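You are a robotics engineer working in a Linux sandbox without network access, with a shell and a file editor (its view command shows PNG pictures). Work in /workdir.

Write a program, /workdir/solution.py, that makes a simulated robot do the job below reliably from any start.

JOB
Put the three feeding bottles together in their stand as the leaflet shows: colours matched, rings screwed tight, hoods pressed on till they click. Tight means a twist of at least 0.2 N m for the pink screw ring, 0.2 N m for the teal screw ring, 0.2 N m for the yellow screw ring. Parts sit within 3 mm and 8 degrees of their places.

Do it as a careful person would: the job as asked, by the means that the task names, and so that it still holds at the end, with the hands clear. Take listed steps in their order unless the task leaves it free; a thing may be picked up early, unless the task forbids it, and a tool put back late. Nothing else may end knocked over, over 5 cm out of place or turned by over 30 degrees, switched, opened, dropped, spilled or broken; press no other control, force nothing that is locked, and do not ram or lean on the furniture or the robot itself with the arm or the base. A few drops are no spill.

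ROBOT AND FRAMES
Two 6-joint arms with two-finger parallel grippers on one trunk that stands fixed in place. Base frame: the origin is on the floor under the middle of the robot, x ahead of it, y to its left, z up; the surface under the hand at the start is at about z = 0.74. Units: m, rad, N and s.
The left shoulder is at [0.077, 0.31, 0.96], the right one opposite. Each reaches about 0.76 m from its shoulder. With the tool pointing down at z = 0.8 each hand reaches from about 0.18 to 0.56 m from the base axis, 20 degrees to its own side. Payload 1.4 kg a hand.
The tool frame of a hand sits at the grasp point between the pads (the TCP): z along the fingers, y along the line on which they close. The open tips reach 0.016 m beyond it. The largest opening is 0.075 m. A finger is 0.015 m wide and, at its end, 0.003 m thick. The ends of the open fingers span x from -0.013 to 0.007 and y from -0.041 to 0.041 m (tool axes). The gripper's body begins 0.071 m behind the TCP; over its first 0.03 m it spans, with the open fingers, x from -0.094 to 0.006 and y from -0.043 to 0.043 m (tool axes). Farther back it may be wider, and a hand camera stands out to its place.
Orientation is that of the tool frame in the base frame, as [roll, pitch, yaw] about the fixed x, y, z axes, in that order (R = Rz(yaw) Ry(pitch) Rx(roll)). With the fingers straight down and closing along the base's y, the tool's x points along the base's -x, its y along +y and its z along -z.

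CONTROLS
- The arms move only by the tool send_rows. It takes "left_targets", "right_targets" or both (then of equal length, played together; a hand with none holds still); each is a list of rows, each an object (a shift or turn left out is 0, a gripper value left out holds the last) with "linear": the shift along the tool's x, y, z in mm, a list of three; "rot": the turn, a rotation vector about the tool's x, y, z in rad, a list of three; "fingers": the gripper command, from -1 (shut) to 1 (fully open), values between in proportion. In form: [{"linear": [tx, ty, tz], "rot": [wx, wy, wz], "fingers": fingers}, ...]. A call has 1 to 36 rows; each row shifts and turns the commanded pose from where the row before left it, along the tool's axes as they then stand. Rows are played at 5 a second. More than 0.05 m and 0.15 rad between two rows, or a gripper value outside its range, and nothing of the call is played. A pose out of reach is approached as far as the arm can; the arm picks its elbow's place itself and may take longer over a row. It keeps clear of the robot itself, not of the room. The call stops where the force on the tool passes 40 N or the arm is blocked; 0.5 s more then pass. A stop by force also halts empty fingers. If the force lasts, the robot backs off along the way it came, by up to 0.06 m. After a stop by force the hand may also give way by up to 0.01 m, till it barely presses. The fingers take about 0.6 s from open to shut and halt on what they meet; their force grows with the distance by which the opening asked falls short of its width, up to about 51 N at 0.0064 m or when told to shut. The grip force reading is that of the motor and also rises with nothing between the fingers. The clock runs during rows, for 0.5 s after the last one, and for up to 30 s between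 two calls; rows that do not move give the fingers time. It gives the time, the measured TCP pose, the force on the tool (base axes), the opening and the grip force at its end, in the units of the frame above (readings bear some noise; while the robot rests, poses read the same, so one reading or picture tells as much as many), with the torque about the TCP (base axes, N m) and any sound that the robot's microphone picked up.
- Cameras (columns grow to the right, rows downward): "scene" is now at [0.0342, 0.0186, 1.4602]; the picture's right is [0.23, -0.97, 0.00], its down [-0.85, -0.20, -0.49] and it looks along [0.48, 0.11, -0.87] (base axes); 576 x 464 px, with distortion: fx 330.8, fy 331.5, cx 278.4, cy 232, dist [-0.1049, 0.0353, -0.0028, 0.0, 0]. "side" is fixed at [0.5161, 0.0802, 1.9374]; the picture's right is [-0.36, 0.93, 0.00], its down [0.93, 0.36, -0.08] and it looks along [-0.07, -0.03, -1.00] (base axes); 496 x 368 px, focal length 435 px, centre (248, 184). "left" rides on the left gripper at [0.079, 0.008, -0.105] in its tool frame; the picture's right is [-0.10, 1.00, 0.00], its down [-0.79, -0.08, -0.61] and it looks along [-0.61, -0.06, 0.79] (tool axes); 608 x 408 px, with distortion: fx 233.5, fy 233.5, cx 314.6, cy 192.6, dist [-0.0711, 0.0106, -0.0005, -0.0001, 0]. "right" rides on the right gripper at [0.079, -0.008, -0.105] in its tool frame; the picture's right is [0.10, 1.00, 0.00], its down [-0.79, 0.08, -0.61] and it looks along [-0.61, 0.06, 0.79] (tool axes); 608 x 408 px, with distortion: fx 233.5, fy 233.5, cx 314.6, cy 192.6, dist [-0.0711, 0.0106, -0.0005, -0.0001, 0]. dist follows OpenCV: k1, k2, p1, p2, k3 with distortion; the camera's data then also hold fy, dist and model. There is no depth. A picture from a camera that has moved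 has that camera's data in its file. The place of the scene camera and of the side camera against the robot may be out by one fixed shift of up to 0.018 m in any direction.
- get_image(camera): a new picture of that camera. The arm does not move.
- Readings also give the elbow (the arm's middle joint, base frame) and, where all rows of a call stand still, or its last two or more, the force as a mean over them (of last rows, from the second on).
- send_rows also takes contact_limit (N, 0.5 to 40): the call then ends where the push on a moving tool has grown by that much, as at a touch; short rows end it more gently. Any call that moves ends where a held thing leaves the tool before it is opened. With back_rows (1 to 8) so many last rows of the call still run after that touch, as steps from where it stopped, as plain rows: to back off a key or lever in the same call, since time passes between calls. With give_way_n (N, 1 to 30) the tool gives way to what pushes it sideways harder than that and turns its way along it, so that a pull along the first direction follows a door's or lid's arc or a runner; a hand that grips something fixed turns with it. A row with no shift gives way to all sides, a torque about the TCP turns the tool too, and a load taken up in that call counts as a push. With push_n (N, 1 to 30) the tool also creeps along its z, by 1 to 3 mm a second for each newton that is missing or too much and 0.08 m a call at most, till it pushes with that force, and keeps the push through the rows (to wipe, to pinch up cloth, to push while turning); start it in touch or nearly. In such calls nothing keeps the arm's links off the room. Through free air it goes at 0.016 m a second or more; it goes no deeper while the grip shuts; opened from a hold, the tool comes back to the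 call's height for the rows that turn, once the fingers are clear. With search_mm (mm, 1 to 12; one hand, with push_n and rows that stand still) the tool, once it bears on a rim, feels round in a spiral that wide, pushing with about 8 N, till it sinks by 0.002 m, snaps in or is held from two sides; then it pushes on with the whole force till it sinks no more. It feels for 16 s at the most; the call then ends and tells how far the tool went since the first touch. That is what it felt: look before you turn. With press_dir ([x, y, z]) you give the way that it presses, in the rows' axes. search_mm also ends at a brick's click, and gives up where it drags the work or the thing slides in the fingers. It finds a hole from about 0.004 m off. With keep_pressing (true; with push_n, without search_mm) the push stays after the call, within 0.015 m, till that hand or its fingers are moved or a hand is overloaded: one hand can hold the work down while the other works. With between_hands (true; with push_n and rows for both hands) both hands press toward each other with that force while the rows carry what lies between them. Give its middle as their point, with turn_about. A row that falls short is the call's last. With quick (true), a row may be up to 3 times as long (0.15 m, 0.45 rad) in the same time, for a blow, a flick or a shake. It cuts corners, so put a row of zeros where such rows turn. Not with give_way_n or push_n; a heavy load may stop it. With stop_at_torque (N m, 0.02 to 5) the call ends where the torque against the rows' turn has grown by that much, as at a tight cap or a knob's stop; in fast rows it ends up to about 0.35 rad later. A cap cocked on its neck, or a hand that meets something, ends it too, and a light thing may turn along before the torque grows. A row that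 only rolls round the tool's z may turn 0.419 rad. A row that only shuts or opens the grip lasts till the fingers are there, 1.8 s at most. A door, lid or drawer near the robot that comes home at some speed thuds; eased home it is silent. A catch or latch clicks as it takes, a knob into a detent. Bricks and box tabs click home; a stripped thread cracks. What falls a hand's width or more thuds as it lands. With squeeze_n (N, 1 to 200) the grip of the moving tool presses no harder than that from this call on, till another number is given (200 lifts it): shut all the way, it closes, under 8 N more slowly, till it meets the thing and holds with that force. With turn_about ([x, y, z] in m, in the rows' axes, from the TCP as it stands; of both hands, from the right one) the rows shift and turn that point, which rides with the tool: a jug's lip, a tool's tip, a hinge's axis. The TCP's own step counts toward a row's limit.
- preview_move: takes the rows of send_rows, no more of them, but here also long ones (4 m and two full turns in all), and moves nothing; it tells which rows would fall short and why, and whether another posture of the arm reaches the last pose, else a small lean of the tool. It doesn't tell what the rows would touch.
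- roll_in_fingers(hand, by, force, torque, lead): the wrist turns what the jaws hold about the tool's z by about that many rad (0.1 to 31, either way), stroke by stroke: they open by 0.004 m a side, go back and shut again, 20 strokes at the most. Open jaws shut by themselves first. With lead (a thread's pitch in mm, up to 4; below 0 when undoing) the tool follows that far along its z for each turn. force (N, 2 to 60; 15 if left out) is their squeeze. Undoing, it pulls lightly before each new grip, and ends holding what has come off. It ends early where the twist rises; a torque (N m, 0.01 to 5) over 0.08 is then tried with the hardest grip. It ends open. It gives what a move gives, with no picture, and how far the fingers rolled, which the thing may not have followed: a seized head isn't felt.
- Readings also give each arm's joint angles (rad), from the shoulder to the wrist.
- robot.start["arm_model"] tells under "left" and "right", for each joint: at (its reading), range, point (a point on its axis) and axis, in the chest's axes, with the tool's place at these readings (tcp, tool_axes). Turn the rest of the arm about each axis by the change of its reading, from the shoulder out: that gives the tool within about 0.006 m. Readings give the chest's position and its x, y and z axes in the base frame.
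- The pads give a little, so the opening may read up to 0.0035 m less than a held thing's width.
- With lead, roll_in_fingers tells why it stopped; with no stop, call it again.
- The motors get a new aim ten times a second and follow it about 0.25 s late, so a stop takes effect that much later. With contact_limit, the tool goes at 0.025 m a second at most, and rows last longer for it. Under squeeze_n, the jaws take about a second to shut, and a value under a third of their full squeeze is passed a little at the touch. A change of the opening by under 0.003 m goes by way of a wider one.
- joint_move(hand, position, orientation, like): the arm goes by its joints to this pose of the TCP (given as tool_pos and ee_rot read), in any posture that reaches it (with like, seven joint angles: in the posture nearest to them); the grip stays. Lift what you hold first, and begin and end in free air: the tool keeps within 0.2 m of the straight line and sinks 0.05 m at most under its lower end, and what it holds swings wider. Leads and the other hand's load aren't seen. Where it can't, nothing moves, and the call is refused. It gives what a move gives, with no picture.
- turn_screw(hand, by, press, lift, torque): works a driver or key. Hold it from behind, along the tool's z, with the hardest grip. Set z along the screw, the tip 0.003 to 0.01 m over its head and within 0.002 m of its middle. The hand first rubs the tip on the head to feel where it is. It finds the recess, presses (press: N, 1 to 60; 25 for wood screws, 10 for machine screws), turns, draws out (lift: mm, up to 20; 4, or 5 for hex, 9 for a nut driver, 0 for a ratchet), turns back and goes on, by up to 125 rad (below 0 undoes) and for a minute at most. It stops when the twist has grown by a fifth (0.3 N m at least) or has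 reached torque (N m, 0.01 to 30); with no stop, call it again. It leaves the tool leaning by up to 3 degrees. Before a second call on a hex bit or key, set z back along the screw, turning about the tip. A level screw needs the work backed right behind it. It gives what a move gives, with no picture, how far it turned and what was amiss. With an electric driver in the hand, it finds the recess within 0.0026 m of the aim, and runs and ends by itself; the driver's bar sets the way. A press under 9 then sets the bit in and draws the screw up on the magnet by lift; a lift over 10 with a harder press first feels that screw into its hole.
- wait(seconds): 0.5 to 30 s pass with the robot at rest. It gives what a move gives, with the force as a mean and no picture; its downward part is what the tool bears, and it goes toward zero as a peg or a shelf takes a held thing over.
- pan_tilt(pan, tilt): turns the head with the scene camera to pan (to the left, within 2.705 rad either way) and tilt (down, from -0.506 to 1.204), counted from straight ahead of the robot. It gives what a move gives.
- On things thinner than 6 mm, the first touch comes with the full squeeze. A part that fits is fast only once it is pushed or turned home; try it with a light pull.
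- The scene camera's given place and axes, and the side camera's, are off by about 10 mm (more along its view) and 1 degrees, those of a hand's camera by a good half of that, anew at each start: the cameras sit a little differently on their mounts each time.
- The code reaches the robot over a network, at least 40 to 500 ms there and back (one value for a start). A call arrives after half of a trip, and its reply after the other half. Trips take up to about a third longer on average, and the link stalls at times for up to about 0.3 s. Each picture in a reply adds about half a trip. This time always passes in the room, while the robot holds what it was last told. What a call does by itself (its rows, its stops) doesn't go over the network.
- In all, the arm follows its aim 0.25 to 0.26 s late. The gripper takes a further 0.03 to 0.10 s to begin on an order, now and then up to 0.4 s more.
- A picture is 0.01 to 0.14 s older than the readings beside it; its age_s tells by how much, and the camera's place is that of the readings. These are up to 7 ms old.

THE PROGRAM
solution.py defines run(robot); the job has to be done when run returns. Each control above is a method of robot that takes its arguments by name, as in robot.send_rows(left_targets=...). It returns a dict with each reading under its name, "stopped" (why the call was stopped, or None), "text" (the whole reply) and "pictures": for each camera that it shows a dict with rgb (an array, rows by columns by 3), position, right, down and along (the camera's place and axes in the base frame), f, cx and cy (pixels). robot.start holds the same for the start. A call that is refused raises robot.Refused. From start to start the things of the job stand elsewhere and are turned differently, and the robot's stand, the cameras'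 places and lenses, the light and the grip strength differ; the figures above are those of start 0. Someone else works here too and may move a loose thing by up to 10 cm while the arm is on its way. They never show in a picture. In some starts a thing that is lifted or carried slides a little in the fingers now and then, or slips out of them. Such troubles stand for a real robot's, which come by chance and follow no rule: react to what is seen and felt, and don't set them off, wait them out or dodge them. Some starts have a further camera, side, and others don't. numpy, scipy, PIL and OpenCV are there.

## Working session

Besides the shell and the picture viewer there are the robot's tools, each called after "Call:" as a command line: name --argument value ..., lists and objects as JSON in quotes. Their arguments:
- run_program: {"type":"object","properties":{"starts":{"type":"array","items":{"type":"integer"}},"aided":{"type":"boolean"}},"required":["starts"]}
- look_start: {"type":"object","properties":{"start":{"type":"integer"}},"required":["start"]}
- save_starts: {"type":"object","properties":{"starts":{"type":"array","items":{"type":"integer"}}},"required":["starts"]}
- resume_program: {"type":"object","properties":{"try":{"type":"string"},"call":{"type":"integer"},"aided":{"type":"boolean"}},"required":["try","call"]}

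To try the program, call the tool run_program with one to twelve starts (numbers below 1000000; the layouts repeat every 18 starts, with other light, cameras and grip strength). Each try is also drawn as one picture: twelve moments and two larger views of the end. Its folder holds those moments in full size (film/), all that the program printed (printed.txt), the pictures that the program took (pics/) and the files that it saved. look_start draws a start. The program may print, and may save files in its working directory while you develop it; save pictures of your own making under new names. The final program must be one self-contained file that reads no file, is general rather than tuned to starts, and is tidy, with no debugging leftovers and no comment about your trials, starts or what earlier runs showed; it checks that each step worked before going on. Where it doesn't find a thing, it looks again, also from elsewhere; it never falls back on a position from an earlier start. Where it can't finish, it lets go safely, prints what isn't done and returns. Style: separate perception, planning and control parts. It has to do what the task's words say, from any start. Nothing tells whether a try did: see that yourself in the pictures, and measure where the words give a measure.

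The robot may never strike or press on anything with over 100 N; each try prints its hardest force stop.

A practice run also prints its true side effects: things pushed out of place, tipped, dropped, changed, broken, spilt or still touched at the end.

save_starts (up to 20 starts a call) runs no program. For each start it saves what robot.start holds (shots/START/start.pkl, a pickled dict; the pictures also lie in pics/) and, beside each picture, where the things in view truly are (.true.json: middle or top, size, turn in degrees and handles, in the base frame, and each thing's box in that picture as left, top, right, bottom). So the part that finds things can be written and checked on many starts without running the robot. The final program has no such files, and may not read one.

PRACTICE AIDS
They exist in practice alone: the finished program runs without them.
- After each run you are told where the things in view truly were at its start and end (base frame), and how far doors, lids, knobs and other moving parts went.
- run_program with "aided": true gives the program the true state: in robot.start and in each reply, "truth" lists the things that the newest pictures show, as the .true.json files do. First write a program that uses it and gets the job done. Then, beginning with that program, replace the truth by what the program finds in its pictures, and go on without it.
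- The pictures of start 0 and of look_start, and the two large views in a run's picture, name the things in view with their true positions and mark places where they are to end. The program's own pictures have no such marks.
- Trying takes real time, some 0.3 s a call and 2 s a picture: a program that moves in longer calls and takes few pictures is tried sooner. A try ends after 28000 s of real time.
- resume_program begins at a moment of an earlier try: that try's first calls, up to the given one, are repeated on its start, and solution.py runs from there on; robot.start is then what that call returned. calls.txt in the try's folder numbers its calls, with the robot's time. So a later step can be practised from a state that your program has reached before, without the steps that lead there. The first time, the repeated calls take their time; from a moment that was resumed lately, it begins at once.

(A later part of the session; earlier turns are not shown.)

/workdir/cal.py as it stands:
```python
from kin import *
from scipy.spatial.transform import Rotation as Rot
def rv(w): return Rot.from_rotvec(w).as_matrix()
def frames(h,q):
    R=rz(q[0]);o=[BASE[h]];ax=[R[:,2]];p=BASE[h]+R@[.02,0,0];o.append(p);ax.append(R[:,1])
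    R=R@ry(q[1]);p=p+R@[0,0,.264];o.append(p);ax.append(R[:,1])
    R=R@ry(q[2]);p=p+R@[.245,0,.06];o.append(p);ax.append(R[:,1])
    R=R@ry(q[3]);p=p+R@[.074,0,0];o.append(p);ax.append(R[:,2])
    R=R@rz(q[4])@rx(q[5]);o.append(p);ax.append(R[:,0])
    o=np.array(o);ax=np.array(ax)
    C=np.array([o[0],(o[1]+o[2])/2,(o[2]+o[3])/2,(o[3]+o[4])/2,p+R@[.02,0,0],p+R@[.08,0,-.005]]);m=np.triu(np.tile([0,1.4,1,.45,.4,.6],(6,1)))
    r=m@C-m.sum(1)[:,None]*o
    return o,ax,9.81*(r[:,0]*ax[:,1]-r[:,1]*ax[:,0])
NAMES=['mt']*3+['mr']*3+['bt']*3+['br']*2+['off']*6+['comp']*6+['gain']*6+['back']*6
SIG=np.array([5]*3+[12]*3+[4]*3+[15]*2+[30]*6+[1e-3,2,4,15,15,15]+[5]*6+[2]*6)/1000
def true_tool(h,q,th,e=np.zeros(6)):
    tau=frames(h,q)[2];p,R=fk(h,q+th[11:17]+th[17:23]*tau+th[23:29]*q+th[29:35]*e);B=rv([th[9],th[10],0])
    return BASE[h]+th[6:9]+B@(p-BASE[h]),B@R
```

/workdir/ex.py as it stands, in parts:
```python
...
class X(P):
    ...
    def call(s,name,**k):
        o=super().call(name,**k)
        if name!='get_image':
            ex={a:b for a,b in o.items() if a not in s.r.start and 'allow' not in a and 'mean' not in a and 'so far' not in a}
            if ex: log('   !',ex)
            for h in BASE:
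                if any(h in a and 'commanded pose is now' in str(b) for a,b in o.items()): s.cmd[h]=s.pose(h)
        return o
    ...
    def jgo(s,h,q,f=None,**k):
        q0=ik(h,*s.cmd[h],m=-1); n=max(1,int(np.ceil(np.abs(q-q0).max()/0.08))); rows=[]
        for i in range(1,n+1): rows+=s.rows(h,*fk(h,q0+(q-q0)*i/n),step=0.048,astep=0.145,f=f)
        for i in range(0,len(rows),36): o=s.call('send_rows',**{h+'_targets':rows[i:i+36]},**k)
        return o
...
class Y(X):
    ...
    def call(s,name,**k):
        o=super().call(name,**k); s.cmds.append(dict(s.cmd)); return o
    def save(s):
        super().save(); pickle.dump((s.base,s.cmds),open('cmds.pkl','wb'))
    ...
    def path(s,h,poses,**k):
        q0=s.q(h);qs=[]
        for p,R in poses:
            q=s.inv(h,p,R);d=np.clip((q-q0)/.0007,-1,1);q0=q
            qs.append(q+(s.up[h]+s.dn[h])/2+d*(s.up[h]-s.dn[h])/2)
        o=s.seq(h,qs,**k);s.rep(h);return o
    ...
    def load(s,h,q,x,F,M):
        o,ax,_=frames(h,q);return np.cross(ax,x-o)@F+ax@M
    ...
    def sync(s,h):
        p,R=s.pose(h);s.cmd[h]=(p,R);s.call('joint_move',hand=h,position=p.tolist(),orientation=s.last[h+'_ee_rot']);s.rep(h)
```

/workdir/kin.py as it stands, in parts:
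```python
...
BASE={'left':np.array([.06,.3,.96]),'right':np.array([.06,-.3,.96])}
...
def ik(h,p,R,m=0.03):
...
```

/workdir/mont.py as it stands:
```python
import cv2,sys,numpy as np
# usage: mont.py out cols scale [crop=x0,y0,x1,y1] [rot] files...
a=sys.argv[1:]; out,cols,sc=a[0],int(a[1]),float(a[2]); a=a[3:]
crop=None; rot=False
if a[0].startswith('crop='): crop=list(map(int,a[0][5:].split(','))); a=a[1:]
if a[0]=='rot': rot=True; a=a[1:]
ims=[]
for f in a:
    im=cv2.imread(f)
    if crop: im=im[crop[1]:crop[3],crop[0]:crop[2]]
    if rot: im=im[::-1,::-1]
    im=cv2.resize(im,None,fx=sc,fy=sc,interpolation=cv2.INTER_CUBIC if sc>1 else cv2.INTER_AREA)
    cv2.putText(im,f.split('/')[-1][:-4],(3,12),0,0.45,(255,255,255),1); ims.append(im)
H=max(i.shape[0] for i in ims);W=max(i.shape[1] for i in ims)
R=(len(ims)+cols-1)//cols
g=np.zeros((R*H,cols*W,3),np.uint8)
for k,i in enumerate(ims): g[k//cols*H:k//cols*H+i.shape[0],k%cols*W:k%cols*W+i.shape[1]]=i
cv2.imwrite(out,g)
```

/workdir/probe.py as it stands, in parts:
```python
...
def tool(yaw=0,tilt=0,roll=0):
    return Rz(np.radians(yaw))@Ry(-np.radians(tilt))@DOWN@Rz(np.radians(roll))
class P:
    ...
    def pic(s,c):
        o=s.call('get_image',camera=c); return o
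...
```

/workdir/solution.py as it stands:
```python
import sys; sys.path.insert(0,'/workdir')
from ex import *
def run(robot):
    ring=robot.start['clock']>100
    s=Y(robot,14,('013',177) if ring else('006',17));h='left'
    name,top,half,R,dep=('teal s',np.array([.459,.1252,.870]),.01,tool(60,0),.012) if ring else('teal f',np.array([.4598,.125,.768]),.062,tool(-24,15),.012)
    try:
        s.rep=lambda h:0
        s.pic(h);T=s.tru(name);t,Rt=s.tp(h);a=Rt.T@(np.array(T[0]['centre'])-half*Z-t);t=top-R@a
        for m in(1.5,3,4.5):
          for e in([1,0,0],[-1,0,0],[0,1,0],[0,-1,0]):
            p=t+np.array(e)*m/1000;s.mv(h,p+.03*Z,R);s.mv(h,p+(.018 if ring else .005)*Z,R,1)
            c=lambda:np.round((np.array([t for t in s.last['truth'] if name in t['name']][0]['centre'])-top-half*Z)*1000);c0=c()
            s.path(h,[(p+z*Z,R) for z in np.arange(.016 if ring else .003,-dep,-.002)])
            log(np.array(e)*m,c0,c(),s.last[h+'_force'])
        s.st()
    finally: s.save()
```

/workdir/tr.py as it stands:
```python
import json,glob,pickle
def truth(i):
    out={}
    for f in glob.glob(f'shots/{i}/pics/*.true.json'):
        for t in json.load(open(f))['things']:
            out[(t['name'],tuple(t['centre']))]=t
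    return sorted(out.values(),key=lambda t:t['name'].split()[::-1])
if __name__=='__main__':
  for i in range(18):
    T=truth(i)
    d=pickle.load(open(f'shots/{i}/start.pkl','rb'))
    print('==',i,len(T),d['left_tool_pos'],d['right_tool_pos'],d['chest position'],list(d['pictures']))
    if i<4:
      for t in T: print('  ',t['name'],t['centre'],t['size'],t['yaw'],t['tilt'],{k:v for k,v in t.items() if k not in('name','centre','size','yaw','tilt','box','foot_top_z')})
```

View /workdir/v/a.png

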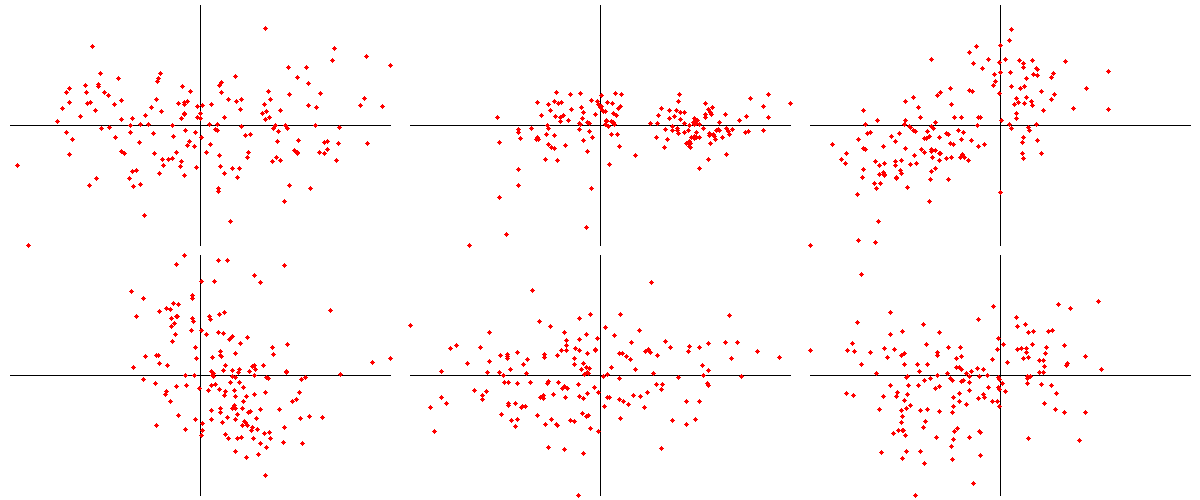

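```bash
cd /workdir && tail -42 runs/004_start0/solution.py; D=runs/004_start14/pics; python3 mont.py v/a.png 3 1 $(ls $D/*scene.png | tail -3) $(ls $D/*left.png | sed -n '3p;10p;17p') $(ls $D/*right.png | sed -n '3p;10p;17p')
```

```text
def jgo(s,h,q,still=0):
    q0=ik(h,*s.cmd[h],m=-1)
    n=max(1,int(np.ceil(np.abs(q-q0).max()/0.07)))
    rows=[]
    for i in range(1,n+1):
        rows+=s.rows(h,*fk(h,q0+(q-q0)*i/n),step=0.048,astep=0.145)
    rows+=[dict(linear=[0,0,0])]*still
    for i in range(0,len(rows),36): o=s.call('send_rows',**{h+'_targets':rows[i:i+36]})
    o['qcmd']=q; o['hand']=h
    print(h[0],np.round(q,2),'dq',np.round((q-q0)*1000),'e',np.round((canon(h,o[h+'_joint angles'])-q)*1000),o['stopped'] or '')
def run(robot):
    s=P(robot); rng=np.random.default_rng(1)
    for h,sg in (('left',1),('right',-1)):
        s.go(h,s.pose(h)[0]*[1,1,0]+[0,0,1.0])
        p=np.array([0.25,sg*0.45,1.0]);R=tool(sg*35)
        o=s.call('joint_move',hand=h,position=p.tolist(),orientation=Rot.from_matrix(R).as_euler('xyz').tolist())
        s.cmd[h]=(p,R); s.rep(h)
    s.pic('scene')
    s.call('pan_tilt',pan=0.5,tilt=0.95); s.pic('scene')
    s.call('pan_tilt',pan=-0.3,tilt=0.95); s.pic('scene')
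    for h,sg in (('left',1),('right',-1)):
        home=ik(h,*s.cmd[h]); n=0
        while n<26:
            az=sg*rng.uniform(-45,15); r=rng.uniform(.22,.55); z=rng.uniform(.91,1.02)
            p=BASE[h]+rz(np.radians(az))@[r,0,z-.96]
            R=tool(az,rng.uniform(-15,45),0); R=rz(np.radians(rng.uniform(-70,70)))@R
            if n%3==0: R=R@rz(rng.uniform(-1.2,1.2))
            q=ik(h,p,R,0.08)
            if q is None: continue
            q0=ik(h,*s.cmd[h],m=-1); ok=True
            for t in np.linspace(0,1,12):
                pp,RR=fk(h,q0+(q-q0)*t)
                if pp[2]<.905 or (pp+RR@[.079,0,-.105])[2]<.92 or pp[0]>.64: ok=False
            if not ok: continue
            n+=1
            jgo(s,h,q,still=2); s.pic(h)
        q=ik(h,BASE[h]+[.36,-sg*.1,-.04],tool(-sg*15,15))
        jgo(s,h,q)
        for k in range(14):
            jgo(s,h,q+rng.normal(0,1,6)*[0.004,0.01,0.02][k%3],still=0 if k<7 else 2)
        jgo(s,h,home)
    s.save()
```

View /workdir/v/a.png

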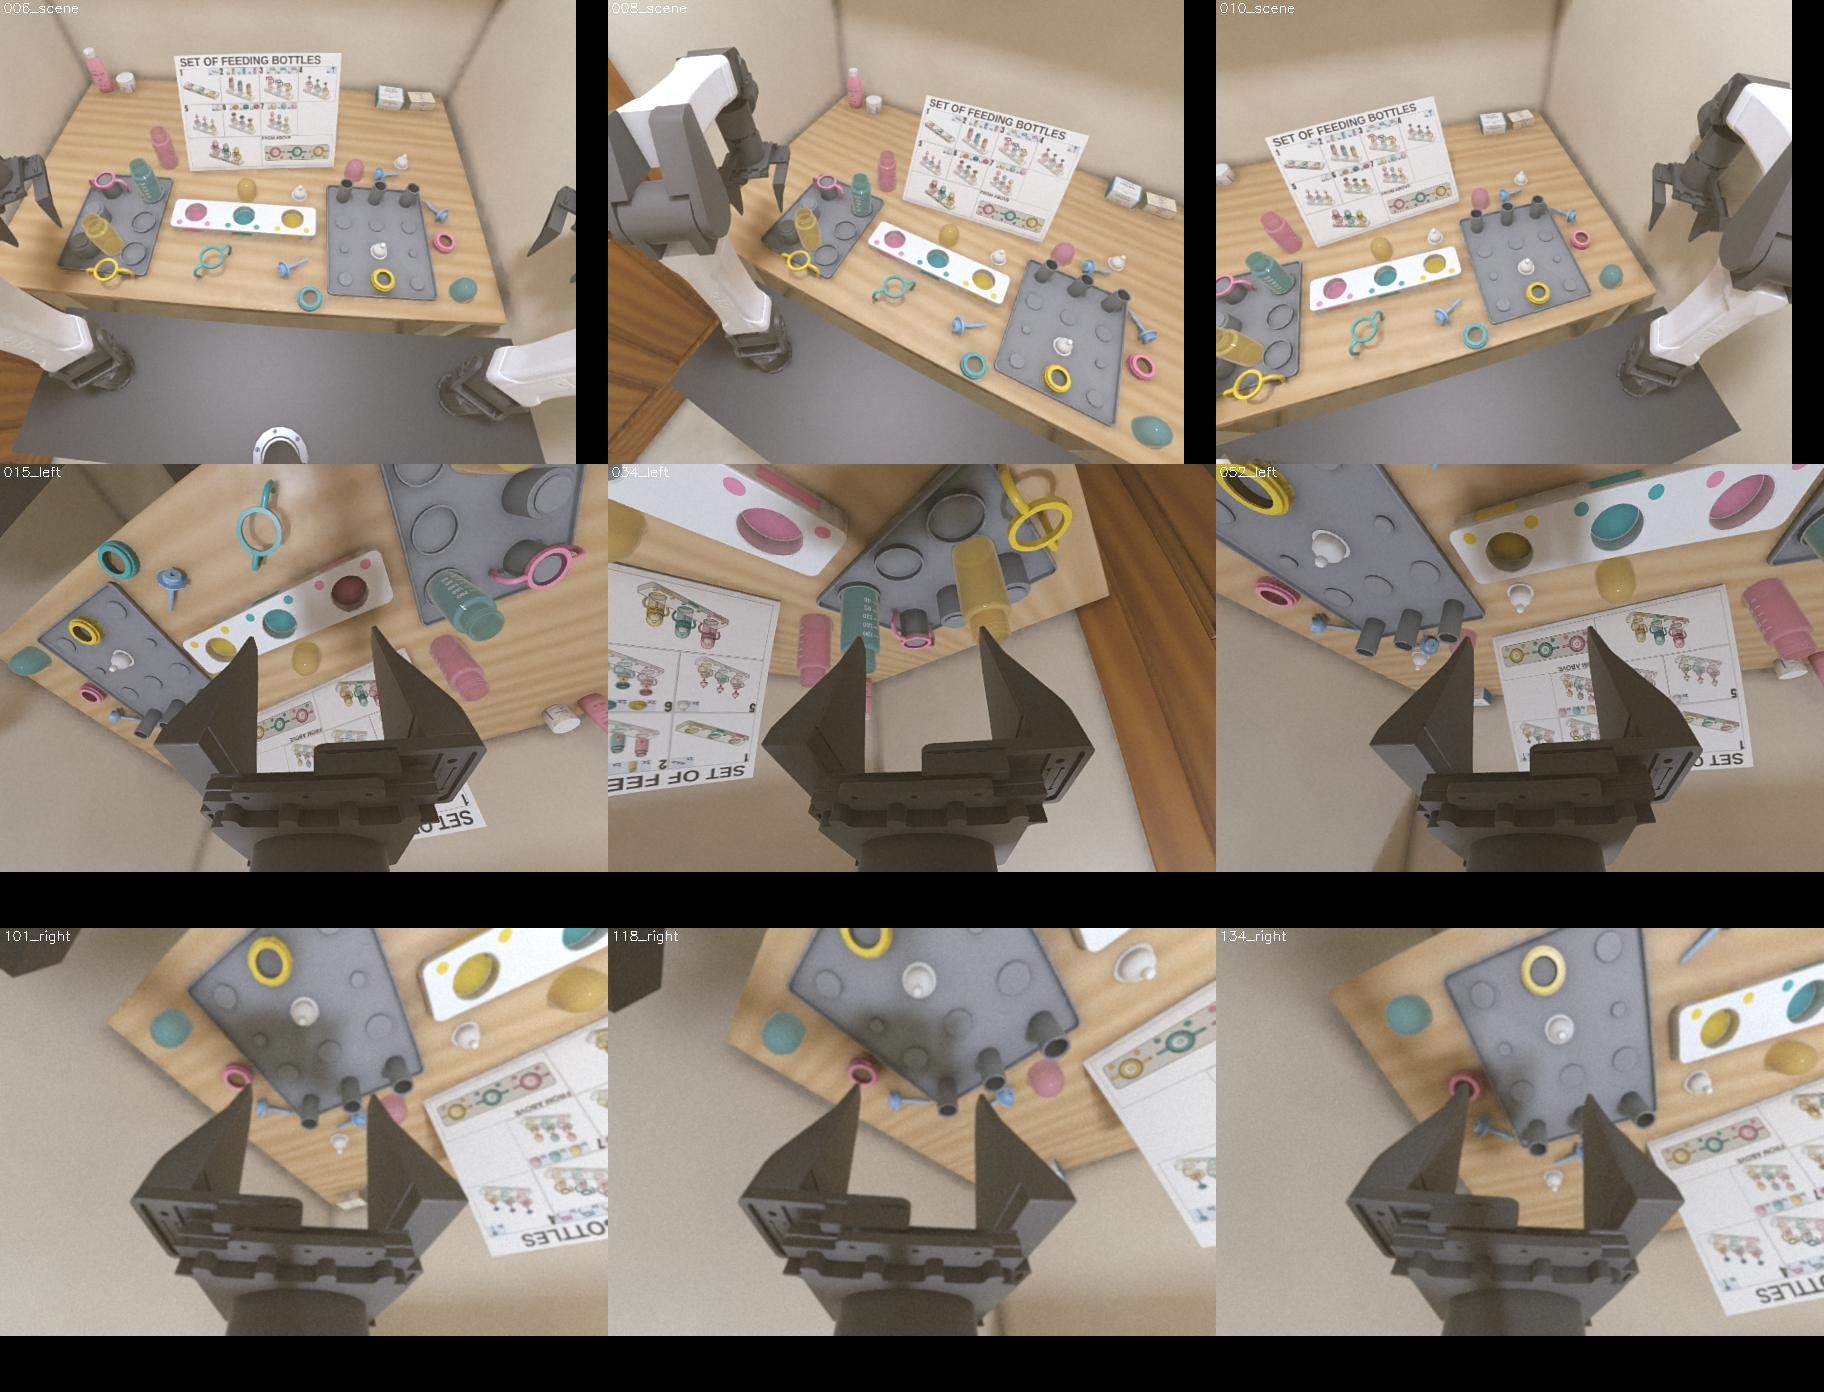

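```bash
cd /workdir && cat > t4.py <<'E'
from off import *
import collections
Z=collections.defaultdict(collections.Counter)
for i in range(18):
    d=pickle.load(open(f'shots/{i}/start.pkl','rb'));P=d['pictures']
    far=[]
    for t in truth(i):
        k=t['name'].split()[-1];Z[k][(t['centre'][2],t['tilt'])]+=1
        r=min(np.hypot(*(np.array(t['centre'])-BASE[h])[:2]) for h in BASE)
        if r>.63: far.append((k,t['centre'][:2],round(float(r),3)))
    print(i,[(round(P[c]['f']),P[c]['rgb'].shape[1::-1]) for c in('scene','left')],far)
for k in Z: print(k,sorted(Z[k].items()))
E
python3 t4.py
cat > solution.py <<'E'
import sys; sys.path.insert(0,'/workdir')
from ex import *
V={'left':[(.30,.35,1.0,0,0),(.38,.55,.98,50,5),(.58,.45,1.0,10,40),(.46,.35,.96,70,10),(.48,.18,.96,-60,20),(.33,.15,.96,-30,-10)],
'right':[(.30,-.2,1.0,0,0),(.38,-.25,.98,-40,5),(.58,-.2,1.0,0,40),(.46,-.2,.96,-60,10),(.44,-.05,.96,70,20),(.31,-.02,.96,30,-10)]}
PARK={'left':np.array([.5,-.6,.1,.9,0,0]),'right':np.array([0,-.6,.1,.9,0,0])}
def run(robot):
    s=Y(robot,14)
    try:
        for h in BASE: s.sync(h); s.jgo(h,PARK[h])
        s.call('pan_tilt',pan=.2,tilt=1.0); s.pic('scene')
        for h in BASE:
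            s.pic(h)
            for x,y,z,a,b in V[h]:
                s.jgo(h,ik(h,np.array([x,y,z]),tool(a,b))); s.pic(h)
            s.jgo(h,PARK[h])
            for f in(.467,0,1):
                s.call('send_rows',**{h+'_targets':[dict(fingers=f)]})
                if f<1: s.pic(h)
    finally:
        for n,k,o in s.log:
            for p in o['pictures'].values(): p.pop('rgb')
        s.save()
E
python3 -c "
from solution import *
for h in V:
  for x,y,z,a,b in V[h]: print(h,np.round(ik(h,np.array([x,y,z]),tool(a,b)),2))
"
```

```text
0 [(331, (576, 464)), (234, (608, 408))] [('hood', [0.719, -0.192], 0.668)]
1 [(253, (576, 464)), (234, (608, 408))] [('teat', [0.744, -0.112], 0.709)]
2 [(270, (576, 464)), (234, (608, 408))] []
3 [(253, (576, 464)), (234, (608, 408))] []
4 [(334, (576, 464)), (234, (608, 408))] []
5 [(309, (576, 464)), (234, (608, 408))] []
6 [(260, (576, 464)), (234, (608, 408))] []
7 [(283, (576, 464)), (234, (608, 408))] [('collar', [0.72, 0.491], 0.687), ('hood', [0.72, -0.139], 0.679), ('straw', [0.701, -0.359], 0.644)]
8 [(319, (576, 464)), (234, (608, 408))] [('collar', [0.643, 0.568], 0.642), ('collar', [0.789, 0.441], 0.743), ('straw', [0.721, -0.315], 0.661)]
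9 [(280, (576, 464)), (234, (608, 408))] [('bottle', [0.786, 0.408], 0.734), ('collar', [0.679, 0.586], 0.682), ('straw', [0.742, -0.203], 0.689)]
10 [(268, (576, 464)), (234, (608, 408))] [('hood', [0.701, -0.047], 0.689)]
11 [(313, (576, 464)), (234, (608, 408))] [('collar', [0.683, 0.469], 0.646)]
12 [(334, (576, 464)), (234, (608, 408))] [('teat', [0.71, -0.336], 0.651)]
13 [(291, (576, 464)), (234, (608, 408))] [('bottle', [0.682, 0.498], 0.653)]
14 [(314, (576, 464)), (234, (608, 408))] [('teat', [0.697, -0.321], 0.637)]
15 [(291, (576, 464)), (234, (608, 408))] [('straw', [0.755, -0.111], 0.72), ('teat', [0.748, -0.087], 0.72)]
16 [(324, (576, 464)), (234, (608, 408))] [('collar', [0.701, 0.417], 0.652), ('straw', [0.634, 0.026], 0.636), ('straw', [0.71, -0.403], 0.658), ('teat', [0.739, -0.248], 0.681)]
17 [(272, (576, 464)), (234, (608, 408))] [('collar', [0.658, 0.567], 0.655), ('teat', [0.712, -0.357], 0.654)]
bottle [((0.802, 0), 35), ((0.806, 0), 19)]
collar [((0.756, 63), 5), ((0.757, 56), 1), ((0.76, 51), 1), ((0.761, 49), 1), ((0.761, 50), 1), ((0.767, 0), 16), ((0.769, 3), 15), ((0.771, 0), 1), ((0.775, 0), 13)]
hood [((0.766, 0), 13), ((0.77, 0), 5)]
ring [((0.75, 0), 19), ((0.754, 0), 17)]
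stand [((0.754, 0), 18)]
straw [((0.753, 76), 30), ((0.755, 73), 1), ((0.755, 80), 3), ((0.756, 81), 2), ((0.756, 82), 1), ((0.757, 76), 7), ((0.758, 77), 1), ((0.758, 79), 1), ((0.758, 85), 2), ((0.758, 86), 2), ((0.76, 80), 1), ((0.76, 82), 1), ((0.761, 82), 1), ((0.761, 83), 1)]
teat [((0.76, 0), 37), ((0.764, 0), 17)]
left [0.17 0.06 0.11 1.4  0.   0.17]
left [ 0.68  0.66 -0.64  1.46  0.02 -0.19]
left [ 0.3   0.61 -0.52  0.78 -0.08  0.09]
left [ 0.16  0.52 -0.35  1.31  0.15 -1.06]
left [-0.25  0.54 -0.37  1.15 -0.25  0.76]
left [-0.51  0.48 -0.22  1.48  0.    0.01]
right [0.34 0.11 0.06 1.4  0.   0.34]
right [ 0.09  0.26 -0.05  1.3  -0.06  0.79]
right [ 0.22  0.56 -0.44  0.76 -0.14  0.17]
right [ 0.21  0.56 -0.41  1.36 -0.17  1.25]
right [ 0.56  0.61 -0.47  1.15  0.21 -0.63]Traceback (most recent call last):
  File "<string>", line 4, in <module>
    for x,y,z,a,b in V[h]: print(h,np.round(ik(h,np.array([x,y,z]),tool(a,b)),2))
                                   ~~~~~~~~^^^^^^^^^^^^^^^^^^^^^^^^^^^^^^^^^^^^^
    return _wrapfunc(a, 'round', decimals=decimals, out=out)
    return _wrapit(obj, method, *args, **kwds)
    result = getattr(arr, method)(*args, **kwds)
TypeError: unsupported operand type(s) for *: 'NoneType' and 'float'
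```

```bash
cd /workdir && sed -i 's/(.31,-.02,.96,30,-10)/(.31,-.05,.96,30,-3)/' solution.py && python3 -c "
from solution import *
print(ik('right',np.array([.31,-.05,.96]),tool(30,-3)))"
```

```text
[ 0.75171911  0.54310688 -0.34918124  1.42787648  0.01183589  0.22781842]
```

Call:
run_program --starts '[18,19,20,21,22,23,24,25,26]' --aided true

```text
start 18: the program ran to its end; ended at 60 s after 44 calls; force stops 0; side effects: none; picture: runs/031_start18/film.png
truly, at the start (base frame, m): white bottle stand middle [0.464, 0.236, 0.754], turned -35.0 degrees; pink feeding bottle middle [0.309, 0.488, 0.802], turned -28.0 degrees; pink handle collar middle [0.585, 0.564, 0.775], turned -92.0 degrees; vent straw middle [0.622, -0.088, 0.755], turned 74.0 degrees; teat middle [0.479, 0.051, 0.76], turned 168.0 degrees; teal feeding bottle middle [0.582, 0.447, 0.806], turned -92.0 degrees; teal handle collar middle [0.357, 0.632, 0.769], turned 142.0 degrees; vent straw middle [0.375, -0.315, 0.753], turned -102.0 degrees; teat middle [0.456, -0.094, 0.764], turned 96.0 degrees; yellow feeding bottle middle [0.398, 0.452, 0.806], turned -92.0 degrees; yellow handle collar middle [0.493, 0.567, 0.775], turned -92.0 degrees; vent straw middle [0.525, -0.249, 0.756], turned -34.0 degrees; teat middle [0.442, -0.211, 0.764], turned -90.0 degrees; pink screw ring middle [0.346, 0.051, 0.75], turned 179.0 degrees; pink teat hood middle [0.719, -0.192, 0.766], turned 28.0 degrees; teal screw ring middle [0.362, -0.035, 0.754], turned -90.0 degrees
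truly, at the end (base frame, m): white bottle stand middle [0.464, 0.236, 0.754], turned -35.0 degrees; pink feeding bottle middle [0.309, 0.488, 0.802], turned -28.0 degrees; pink handle collar middle [0.585, 0.564, 0.775], turned -92.0 degrees; vent straw middle [0.622, -0.088, 0.755], turned 74.0 degrees; teat middle [0.479, 0.051, 0.76], turned 168.0 degrees; teal feeding bottle middle [0.582, 0.447, 0.806], turned -92.0 degrees; teal handle collar middle [0.357, 0.632, 0.769], turned 142.0 degrees; vent straw middle [0.375, -0.315, 0.753], turned -102.0 degrees; teat middle [0.456, -0.094, 0.764], turned 96.0 degrees; yellow feeding bottle middle [0.398, 0.452, 0.806], turned -92.0 degrees; yellow handle collar middle [0.493, 0.567, 0.775], turned -92.0 degrees; vent straw middle [0.525, -0.249, 0.756], turned -34.0 degrees; teat middle [0.442, -0.211, 0.764], turned -90.0 degrees; pink screw ring middle [0.346, 0.051, 0.75], turned 179.0 degrees; pink teat hood middle [0.719, -0.192, 0.766], turned 28.0 degrees; teal screw ring middle [0.362, -0.035, 0.754], turned -90.0 degrees

start 19: the program ran to its end; ended at 73 s after 44 calls; force stops 0; side effects: none; picture: runs/031_start19/film.png
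truly, at the start (base frame, m): white bottle stand middle [0.505, 0.175, 0.754], turned -90.0 degrees; pink feeding bottle middle [0.469, 0.443, 0.806], turned -91.0 degrees; pink handle collar middle [0.585, 0.605, 0.756], turned -1.0 degrees; vent straw middle [0.319, -0.192, 0.756], turned -107.0 degrees; teat middle [0.744, -0.112, 0.76], turned -54.0 degrees; teal feeding bottle middle [0.608, 0.342, 0.802], turned -82.0 degrees; teal handle collar middle [0.36, 0.308, 0.767], turned 51.0 degrees; vent straw middle [0.335, -0.051, 0.755], turned 16.0 degrees; teat middle [0.316, 0.103, 0.76], turned 83.0 degrees; yellow feeding bottle middle [0.377, 0.445, 0.806], turned -91.0 degrees; yellow handle collar middle [0.331, 0.646, 0.767], turned -122.0 degrees; vent straw middle [0.382, -0.373, 0.753], turned -162.0 degrees; teat middle [0.468, -0.273, 0.764], turned 56.0 degrees; pink screw ring middle [0.353, -0.26, 0.754], turned -90.0 degrees; pink teat hood middle [0.621, 0.177, 0.766], turned 61.0 degrees; teal screw ring middle [0.386, 0.037, 0.75], turned -89.0 degrees
truly, at the end (base frame, m): white bottle stand middle [0.505, 0.175, 0.754], turned -90.0 degrees; pink feeding bottle middle [0.469, 0.443, 0.806], turned -91.0 degrees; pink handle collar middle [0.585, 0.605, 0.756], turned -1.0 degrees; vent straw middle [0.319, -0.192, 0.756], turned -107.0 degrees; teat middle [0.744, -0.112, 0.76], turned -54.0 degrees; teal feeding bottle middle [0.608, 0.342, 0.802], turned -82.0 degrees; teal handle collar middle [0.36, 0.308, 0.767], turned 51.0 degrees; vent straw middle [0.335, -0.051, 0.755], turned 16.0 degrees; teat middle [0.316, 0.103, 0.76], turned 83.0 degrees; yellow feeding bottle middle [0.377, 0.445, 0.806], turned -91.0 degrees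; yellow handle collar middle [0.331, 0.646, 0.767], turned -122.0 degrees; vent straw middle [0.382, -0.373, 0.753], turned -162.0 degrees; teat middle [0.468, -0.273, 0.764], turned 56.0 degrees; pink screw ring middle [0.353, -0.26, 0.754], turned -90.0 degrees; pink teat hood middle [0.621, 0.177, 0.766], turned 61.0 degrees; teal screw ring middle [0.386, 0.037, 0.75], turned -89.0 degrees

start 20: the program ran to its end; ended at 74 s after 44 calls; force stops 0; side effects: none; picture: runs/031_start20/film.png
truly, at the start (base frame, m): white bottle stand middle [0.455, 0.175, 0.754], turned -90.0 degrees; pink feeding bottle middle [0.344, 0.342, 0.802], turned -120.0 degrees; pink handle collar middle [0.556, 0.576, 0.761], turned -30.0 degrees; vent straw middle [0.652, -0.256, 0.753], turned -81.0 degrees; teat middle [0.615, -0.083, 0.76], turned 118.0 degrees; teal feeding bottle middle [0.558, 0.34, 0.802], turned 163.0 degrees; teal handle collar middle [0.285, 0.495, 0.769], turned -126.0 degrees; vent straw middle [0.518, -0.059, 0.755], turned -177.0 degrees; teat middle [0.351, -0.198, 0.764], turned -62.0 degrees; yellow feeding bottle middle [0.299, 0.187, 0.802], turned -63.0 degrees; yellow handle collar middle [0.43, 0.557, 0.775], turned -90.0 degrees; vent straw middle [0.372, -0.113, 0.757], turned 98.0 degrees; teat middle [0.457, -0.129, 0.764], turned -74.0 degrees; pink screw ring middle [0.476, -0.401, 0.75], turned 91.0 degrees; pink teat hood middle [0.307, 0.031, 0.766], turned 10.0 degrees; teal screw ring middle [0.312, -0.085, 0.754], turned -90.0 degrees
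truly, at the end (base frame, m): white bottle stand middle [0.455, 0.175, 0.754], turned -90.0 degrees; pink feeding bottle middle [0.344, 0.342, 0.802], turned -120.0 degrees; pink handle collar middle [0.556, 0.576, 0.761], turned -30.0 degrees; vent straw middle [0.652, -0.256, 0.753], turned -81.0 degrees; teat middle [0.615, -0.083, 0.76], turned 118.0 degrees; teal feeding bottle middle [0.558, 0.34, 0.802], turned 163.0 degrees; teal handle collar middle [0.285, 0.495, 0.769], turned -126.0 degrees; vent straw middle [0.518, -0.059, 0.755], turned -177.0 degrees; teat middle [0.351, -0.198, 0.764], turned -62.0 degrees; yellow feeding bottle middle [0.299, 0.187, 0.802], turned -63.0 degrees; yellow handle collar middle [0.43, 0.557, 0.775], turned -90.0 degrees; vent straw middle [0.372, -0.113, 0.757], turned 98.0 degrees; teat middle [0.457, -0.129, 0.764], turned -74.0 degrees; pink screw ring middle [0.476, -0.401, 0.75], turned 91.0 degrees; pink teat hood middle [0.307, 0.031, 0.766], turned 10.0 degrees; teal screw ring middle [0.312, -0.085, 0.754], turned -90.0 degrees

start 21: the program ran to its end; ended at 79 s after 44 calls; force stops 0; side effects: none; picture: runs/031_start21/film.png
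truly, at the start (base frame, m): white bottle stand middle [0.405, 0.225, 0.754], turned -90.0 degrees; pink feeding bottle middle [0.38, 0.49, 0.806], turned -90.0 degrees; pink handle collar middle [0.565, 0.586, 0.756], turned 12.0 degrees; vent straw middle [0.247, 0.149, 0.753], turned -125.0 degrees; teat middle [0.315, 0.076, 0.76], turned 28.0 degrees; teal feeding bottle middle [0.516, 0.183, 0.802], turned -102.0 degrees; teal handle collar middle [0.263, 0.701, 0.769], turned -122.0 degrees; vent straw middle [0.494, 0.054, 0.753], turned 161.0 degrees; teat middle [0.237, 0.079, 0.76], turned -170.0 degrees; yellow feeding bottle middle [0.261, 0.377, 0.802], turned -81.0 degrees; yellow handle collar middle [0.38, 0.607, 0.775], turned -90.0 degrees; vent straw middle [0.221, -0.285, 0.753], turned -44.0 degrees; teat middle [0.331, -0.079, 0.764], turned 25.0 degrees; pink screw ring middle [0.374, -0.187, 0.754], turned -106.0 degrees; pink teat hood middle [0.628, -0.152, 0.766], turned 77.0 degrees; teal screw ring middle [0.262, -0.035, 0.754], turned -90.0 degrees
truly, at the end (base frame, m): white bottle stand middle [0.405, 0.225, 0.754], turned -90.0 degrees; pink feeding bottle middle [0.38, 0.49, 0.806], turned -90.0 degrees; pink handle collar middle [0.565, 0.586, 0.756], turned 12.0 degrees; vent straw middle [0.247, 0.149, 0.753], turned -125.0 degrees; teat middle [0.315, 0.076, 0.76], turned 28.0 degrees; teal feeding bottle middle [0.516, 0.183, 0.802], turned -102.0 degrees; teal handle collar middle [0.263, 0.701, 0.769], turned -122.0 degrees; vent straw middle [0.494, 0.054, 0.753], turned 161.0 degrees; teat middle [0.237, 0.079, 0.76], turned -170.0 degrees; yellow feeding bottle middle [0.261, 0.377, 0.802], turned -81.0 degrees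; yellow handle collar middle [0.38, 0.607, 0.775], turned -90.0 degrees; vent straw middle [0.221, -0.285, 0.753], turned -44.0 degrees; teat middle [0.331, -0.079, 0.764], turned 25.0 degrees; pink screw ring middle [0.374, -0.187, 0.754], turned -106.0 degrees; pink teat hood middle [0.628, -0.152, 0.766], turned 77.0 degrees; teal screw ring middle [0.262, -0.035, 0.754], turned -90.0 degrees

start 22: the program ran to its end; ended at 60 s after 44 calls; force stops 0; side effects: none; picture: runs/031_start22/film.png
truly, at the start (base frame, m): white bottle stand middle [0.404, 0.191, 0.754], turned 75.0 degrees; pink feeding bottle middle [0.463, 0.508, 0.806], turned 35.0 degrees; pink handle collar middle [0.582, 0.593, 0.769], turned -110.0 degrees; vent straw middle [0.261, 0.069, 0.753], turned 6.0 degrees; teat middle [0.351, -0.388, 0.76], turned -90.0 degrees; teal feeding bottle middle [0.581, 0.282, 0.802], turned -165.0 degrees; teal handle collar middle [0.275, 0.576, 0.757], turned -88.0 degrees; vent straw middle [0.396, -0.093, 0.757], turned -55.0 degrees; teat middle [0.392, -0.173, 0.764], turned -90.0 degrees; yellow feeding bottle middle [0.338, 0.44, 0.806], turned -90.0 degrees; yellow handle collar middle [0.419, 0.63, 0.756], turned 153.0 degrees; vent straw middle [0.618, -0.08, 0.753], turned -1.0 degrees; teat middle [0.392, -0.261, 0.764], turned -90.0 degrees; pink screw ring middle [0.461, -0.357, 0.75], turned 18.0 degrees; pink teat hood middle [0.568, 0.119, 0.766], turned -169.0 degrees; teal screw ring middle [0.312, -0.085, 0.754], turned -90.0 degrees
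truly, at the end (base frame, m): white bottle stand middle [0.404, 0.191, 0.754], turned 75.0 degrees; pink feeding bottle middle [0.463, 0.508, 0.806], turned 35.0 degrees; pink handle collar middle [0.582, 0.593, 0.769], turned -110.0 degrees; vent straw middle [0.261, 0.069, 0.753], turned 6.0 degrees; teat middle [0.351, -0.388, 0.76], turned -90.0 degrees; teal feeding bottle middle [0.581, 0.282, 0.802], turned -165.0 degrees; teal handle collar middle [0.275, 0.576, 0.757], turned -88.0 degrees; vent straw middle [0.396, -0.093, 0.757], turned -55.0 degrees; teat middle [0.392, -0.173, 0.764], turned -90.0 degrees; yellow feeding bottle middle [0.338, 0.44, 0.806], turned -90.0 degrees; yellow handle collar middle [0.419, 0.63, 0.756], turned 153.0 degrees; vent straw middle [0.618, -0.08, 0.753], turned -1.0 degrees; teat middle [0.392, -0.261, 0.764], turned -90.0 degrees; pink screw ring middle [0.461, -0.357, 0.75], turned 18.0 degrees; pink teat hood middle [0.568, 0.119, 0.766], turned -169.0 degrees; teal screw ring middle [0.312, -0.085, 0.754], turned -90.0 degrees

start 23: the program ran to its end; ended at 61 s after 44 calls; force stops 0; side effects: none; picture: runs/031_start23/film.png
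truly, at the start (base frame, m): white bottle stand middle [0.455, 0.225, 0.754], turned -90.0 degrees; pink feeding bottle middle [0.491, 0.521, 0.806], turned -84.0 degrees; pink handle collar middle [0.551, 0.202, 0.767], turned 99.0 degrees; vent straw middle [0.331, 0.031, 0.758], turned 152.0 degrees; teat middle [0.39, -0.125, 0.764], turned 125.0 degrees; teal feeding bottle middle [0.549, 0.368, 0.802], turned 166.0 degrees; teal handle collar middle [0.446, 0.723, 0.769], turned 125.0 degrees; vent straw middle [0.508, -0.068, 0.76], turned 32.0 degrees; teat middle [0.531, -0.283, 0.76], turned 89.0 degrees; yellow feeding bottle middle [0.399, 0.512, 0.806], turned -84.0 degrees; yellow handle collar middle [0.326, 0.334, 0.767], turned 49.0 degrees; vent straw middle [0.406, -0.225, 0.757], turned 105.0 degrees; teat middle [0.367, -0.351, 0.76], turned 153.0 degrees; pink screw ring middle [0.312, -0.211, 0.754], turned -90.0 degrees; pink teat hood middle [0.546, 0.093, 0.766], turned -96.0 degrees; teal screw ring middle [0.312, -0.035, 0.754], turned -90.0 degrees
truly, at the end (base frame, m): white bottle stand middle [0.455, 0.225, 0.754], turned -90.0 degrees; pink feeding bottle middle [0.491, 0.521, 0.806], turned -84.0 degrees; pink handle collar middle [0.551, 0.202, 0.767], turned 99.0 degrees; vent straw middle [0.331, 0.031, 0.758], turned 152.0 degrees; teat middle [0.39, -0.125, 0.764], turned 125.0 degrees; teal feeding bottle middle [0.549, 0.368, 0.802], turned 166.0 degrees; teal handle collar middle [0.446, 0.723, 0.769], turned 125.0 degrees; vent straw middle [0.508, -0.068, 0.76], turned 32.0 degrees; teat middle [0.531, -0.283, 0.76], turned 89.0 degrees; yellow feeding bottle middle [0.399, 0.512, 0.806], turned -84.0 degrees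; yellow handle collar middle [0.326, 0.334, 0.767], turned 49.0 degrees; vent straw middle [0.406, -0.225, 0.757], turned 105.0 degrees; teat middle [0.367, -0.351, 0.76], turned 153.0 degrees; pink screw ring middle [0.312, -0.211, 0.754], turned -90.0 degrees; pink teat hood middle [0.546, 0.093, 0.766], turned -96.0 degrees; teal screw ring middle [0.312, -0.035, 0.754], turned -90.0 degrees

start 24: the program ran to its end; ended at 61 s after 44 calls; force stops 0; side effects: none; picture: runs/031_start24/film.png
truly, at the start (base frame, m): white bottle stand middle [0.385, 0.135, 0.754], turned -89.0 degrees; pink feeding bottle middle [0.421, 0.397, 0.806], turned -92.0 degrees; pink handle collar middle [0.575, 0.198, 0.767], turned -83.0 degrees; vent straw middle [0.484, 0.106, 0.753], turned -146.0 degrees; teat middle [0.502, -0.059, 0.76], turned -107.0 degrees; teal feeding bottle middle [0.627, 0.401, 0.802], turned 79.0 degrees; teal handle collar middle [0.277, 0.466, 0.769], turned 105.0 degrees; vent straw middle [0.625, -0.378, 0.753], turned 164.0 degrees; teat middle [0.399, -0.258, 0.764], turned -124.0 degrees; yellow feeding bottle middle [0.558, 0.311, 0.802], turned -94.0 degrees; yellow handle collar middle [0.59, 0.518, 0.769], turned -37.0 degrees; vent straw middle [0.463, -0.386, 0.753], turned -84.0 degrees; teat middle [0.332, -0.467, 0.76], turned 94.0 degrees; pink screw ring middle [0.501, -0.182, 0.754], turned 161.0 degrees; pink teat hood middle [0.278, -0.034, 0.766], turned 91.0 degrees; teal screw ring middle [0.285, 0.056, 0.75], turned 97.0 degrees
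truly, at the end (base frame, m): white bottle stand middle [0.385, 0.135, 0.754], turned -89.0 degrees; pink feeding bottle middle [0.421, 0.397, 0.806], turned -92.0 degrees; pink handle collar middle [0.575, 0.198, 0.767], turned -83.0 degrees; vent straw middle [0.484, 0.106, 0.753], turned -146.0 degrees; teat middle [0.502, -0.059, 0.76], turned -107.0 degrees; teal feeding bottle middle [0.627, 0.401, 0.802], turned 79.0 degrees; teal handle collar middle [0.277, 0.466, 0.769], turned 105.0 degrees; vent straw middle [0.625, -0.378, 0.753], turned 164.0 degrees; teat middle [0.399, -0.258, 0.764], turned -124.0 degrees; yellow feeding bottle middle [0.558, 0.311, 0.802], turned -94.0 degrees; yellow handle collar middle [0.59, 0.518, 0.769], turned -37.0 degrees; vent straw middle [0.463, -0.386, 0.753], turned -84.0 degrees; teat middle [0.332, -0.467, 0.76], turned 94.0 degrees; pink screw ring middle [0.501, -0.182, 0.754], turned 161.0 degrees; pink teat hood middle [0.278, -0.034, 0.766], turned 91.0 degrees; teal screw ring middle [0.285, 0.056, 0.75], turned 97.0 degrees

start 25: the program ran to its end; ended at 61 s after 44 calls; force stops 0; side effects: none; picture: runs/031_start25/film.png
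truly, at the start (base frame, m): white bottle stand middle [0.586, 0.133, 0.754], turned -93.0 degrees; pink feeding bottle middle [0.477, 0.413, 0.806], turned -90.0 degrees; pink handle collar middle [0.5, 0.586, 0.761], turned -51.0 degrees; vent straw middle [0.376, 0.08, 0.753], turned -39.0 degrees; teat middle [0.492, -0.033, 0.76], turned 90.0 degrees; teal feeding bottle middle [0.467, 0.184, 0.802], turned 20.0 degrees; teal handle collar middle [0.348, 0.202, 0.767], turned -121.0 degrees; vent straw middle [0.701, -0.359, 0.753], turned -137.0 degrees; teat middle [0.36, -0.024, 0.76], turned 88.0 degrees; yellow feeding bottle middle [0.449, 0.266, 0.802], turned 85.0 degrees; yellow handle collar middle [0.72, 0.491, 0.767], turned -140.0 degrees; vent straw middle [0.373, -0.216, 0.758], turned 126.0 degrees; teat middle [0.474, -0.214, 0.764], turned -160.0 degrees; pink screw ring middle [0.472, -0.407, 0.75], turned 180.0 degrees; pink teat hood middle [0.72, -0.139, 0.766], turned -69.0 degrees; teal screw ring middle [0.362, -0.135, 0.754], turned -90.0 degrees
truly, at the end (base frame, m): white bottle stand middle [0.586, 0.133, 0.754], turned -93.0 degrees; pink feeding bottle middle [0.477, 0.413, 0.806], turned -90.0 degrees; pink handle collar middle [0.5, 0.586, 0.761], turned -51.0 degrees; vent straw middle [0.376, 0.08, 0.753], turned -39.0 degrees; teat middle [0.492, -0.033, 0.76], turned 90.0 degrees; teal feeding bottle middle [0.467, 0.184, 0.802], turned 20.0 degrees; teal handle collar middle [0.348, 0.202, 0.767], turned -121.0 degrees; vent straw middle [0.701, -0.359, 0.753], turned -137.0 degrees; teat middle [0.36, -0.024, 0.76], turned 88.0 degrees; yellow feeding bottle middle [0.449, 0.266, 0.802], turned 85.0 degrees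; yellow handle collar middle [0.72, 0.491, 0.767], turned -140.0 degrees; vent straw middle [0.373, -0.216, 0.758], turned 126.0 degrees; teat middle [0.474, -0.214, 0.764], turned -160.0 degrees; pink screw ring middle [0.472, -0.407, 0.75], turned 180.0 degrees; pink teat hood middle [0.72, -0.139, 0.766], turned -69.0 degrees; teal screw ring middle [0.362, -0.135, 0.754], turned -90.0 degrees

start 26: the program ran to its end; ended at 78 s after 44 calls; force stops 0; side effects: none; picture: runs/031_start26/film.png
truly, at the start (base frame, m): white bottle stand middle [0.549, 0.138, 0.754], turned -89.0 degrees; pink feeding bottle middle [0.53, 0.39, 0.806], turned -90.0 degrees; pink handle collar middle [0.643, 0.568, 0.769], turned -141.0 degrees; vent straw middle [0.721, -0.315, 0.753], turned 29.0 degrees; teat middle [0.405, 0.018, 0.76], turned 17.0 degrees; teal feeding bottle middle [0.436, 0.451, 0.806], turned 128.0 degrees; teal handle collar middle [0.789, 0.441, 0.767], turned 157.0 degrees; vent straw middle [0.681, -0.21, 0.756], turned 73.0 degrees; teat middle [0.338, -0.199, 0.76], turned -174.0 degrees; yellow feeding bottle middle [0.448, 0.27, 0.802], turned 164.0 degrees; yellow handle collar middle [0.53, 0.507, 0.775], turned -90.0 degrees; vent straw middle [0.602, -0.256, 0.757], turned -63.0 degrees; teat middle [0.492, -0.311, 0.764], turned -90.0 degrees; pink screw ring middle [0.412, -0.311, 0.754], turned -90.0 degrees; pink teat hood middle [0.409, -0.405, 0.766], turned -121.0 degrees; teal screw ring middle [0.404, 0.13, 0.75], turned 173.0 degrees
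truly, at the end (base frame, m): white bottle stand middle [0.549, 0.138, 0.754], turned -89.0 degrees; pink feeding bottle middle [0.53, 0.39, 0.806], turned -90.0 degrees; pink handle collar middle [0.643, 0.568, 0.769], turned -141.0 degrees; vent straw middle [0.721, -0.315, 0.753], turned 29.0 degrees; teat middle [0.405, 0.018, 0.76], turned 17.0 degrees; teal feeding bottle middle [0.436, 0.451, 0.806], turned 128.0 degrees; teal handle collar middle [0.789, 0.441, 0.767], turned 157.0 degrees; vent straw middle [0.681, -0.21, 0.756], turned 73.0 degrees; teat middle [0.338, -0.199, 0.76], turned -174.0 degrees; yellow feeding bottle middle [0.448, 0.27, 0.802], turned 164.0 degrees; yellow handle collar middle [0.53, 0.507, 0.775], turned -90.0 degrees; vent straw middle [0.602, -0.256, 0.757], turned -63.0 degrees; teat middle [0.492, -0.311, 0.764], turned -90.0 degrees; pink screw ring middle [0.412, -0.311, 0.754], turned -90.0 degrees; pink teat hood middle [0.409, -0.405, 0.766], turned -121.0 degrees; teal screw ring middle [0.404, 0.13, 0.75], turned 173.0 degrees
```

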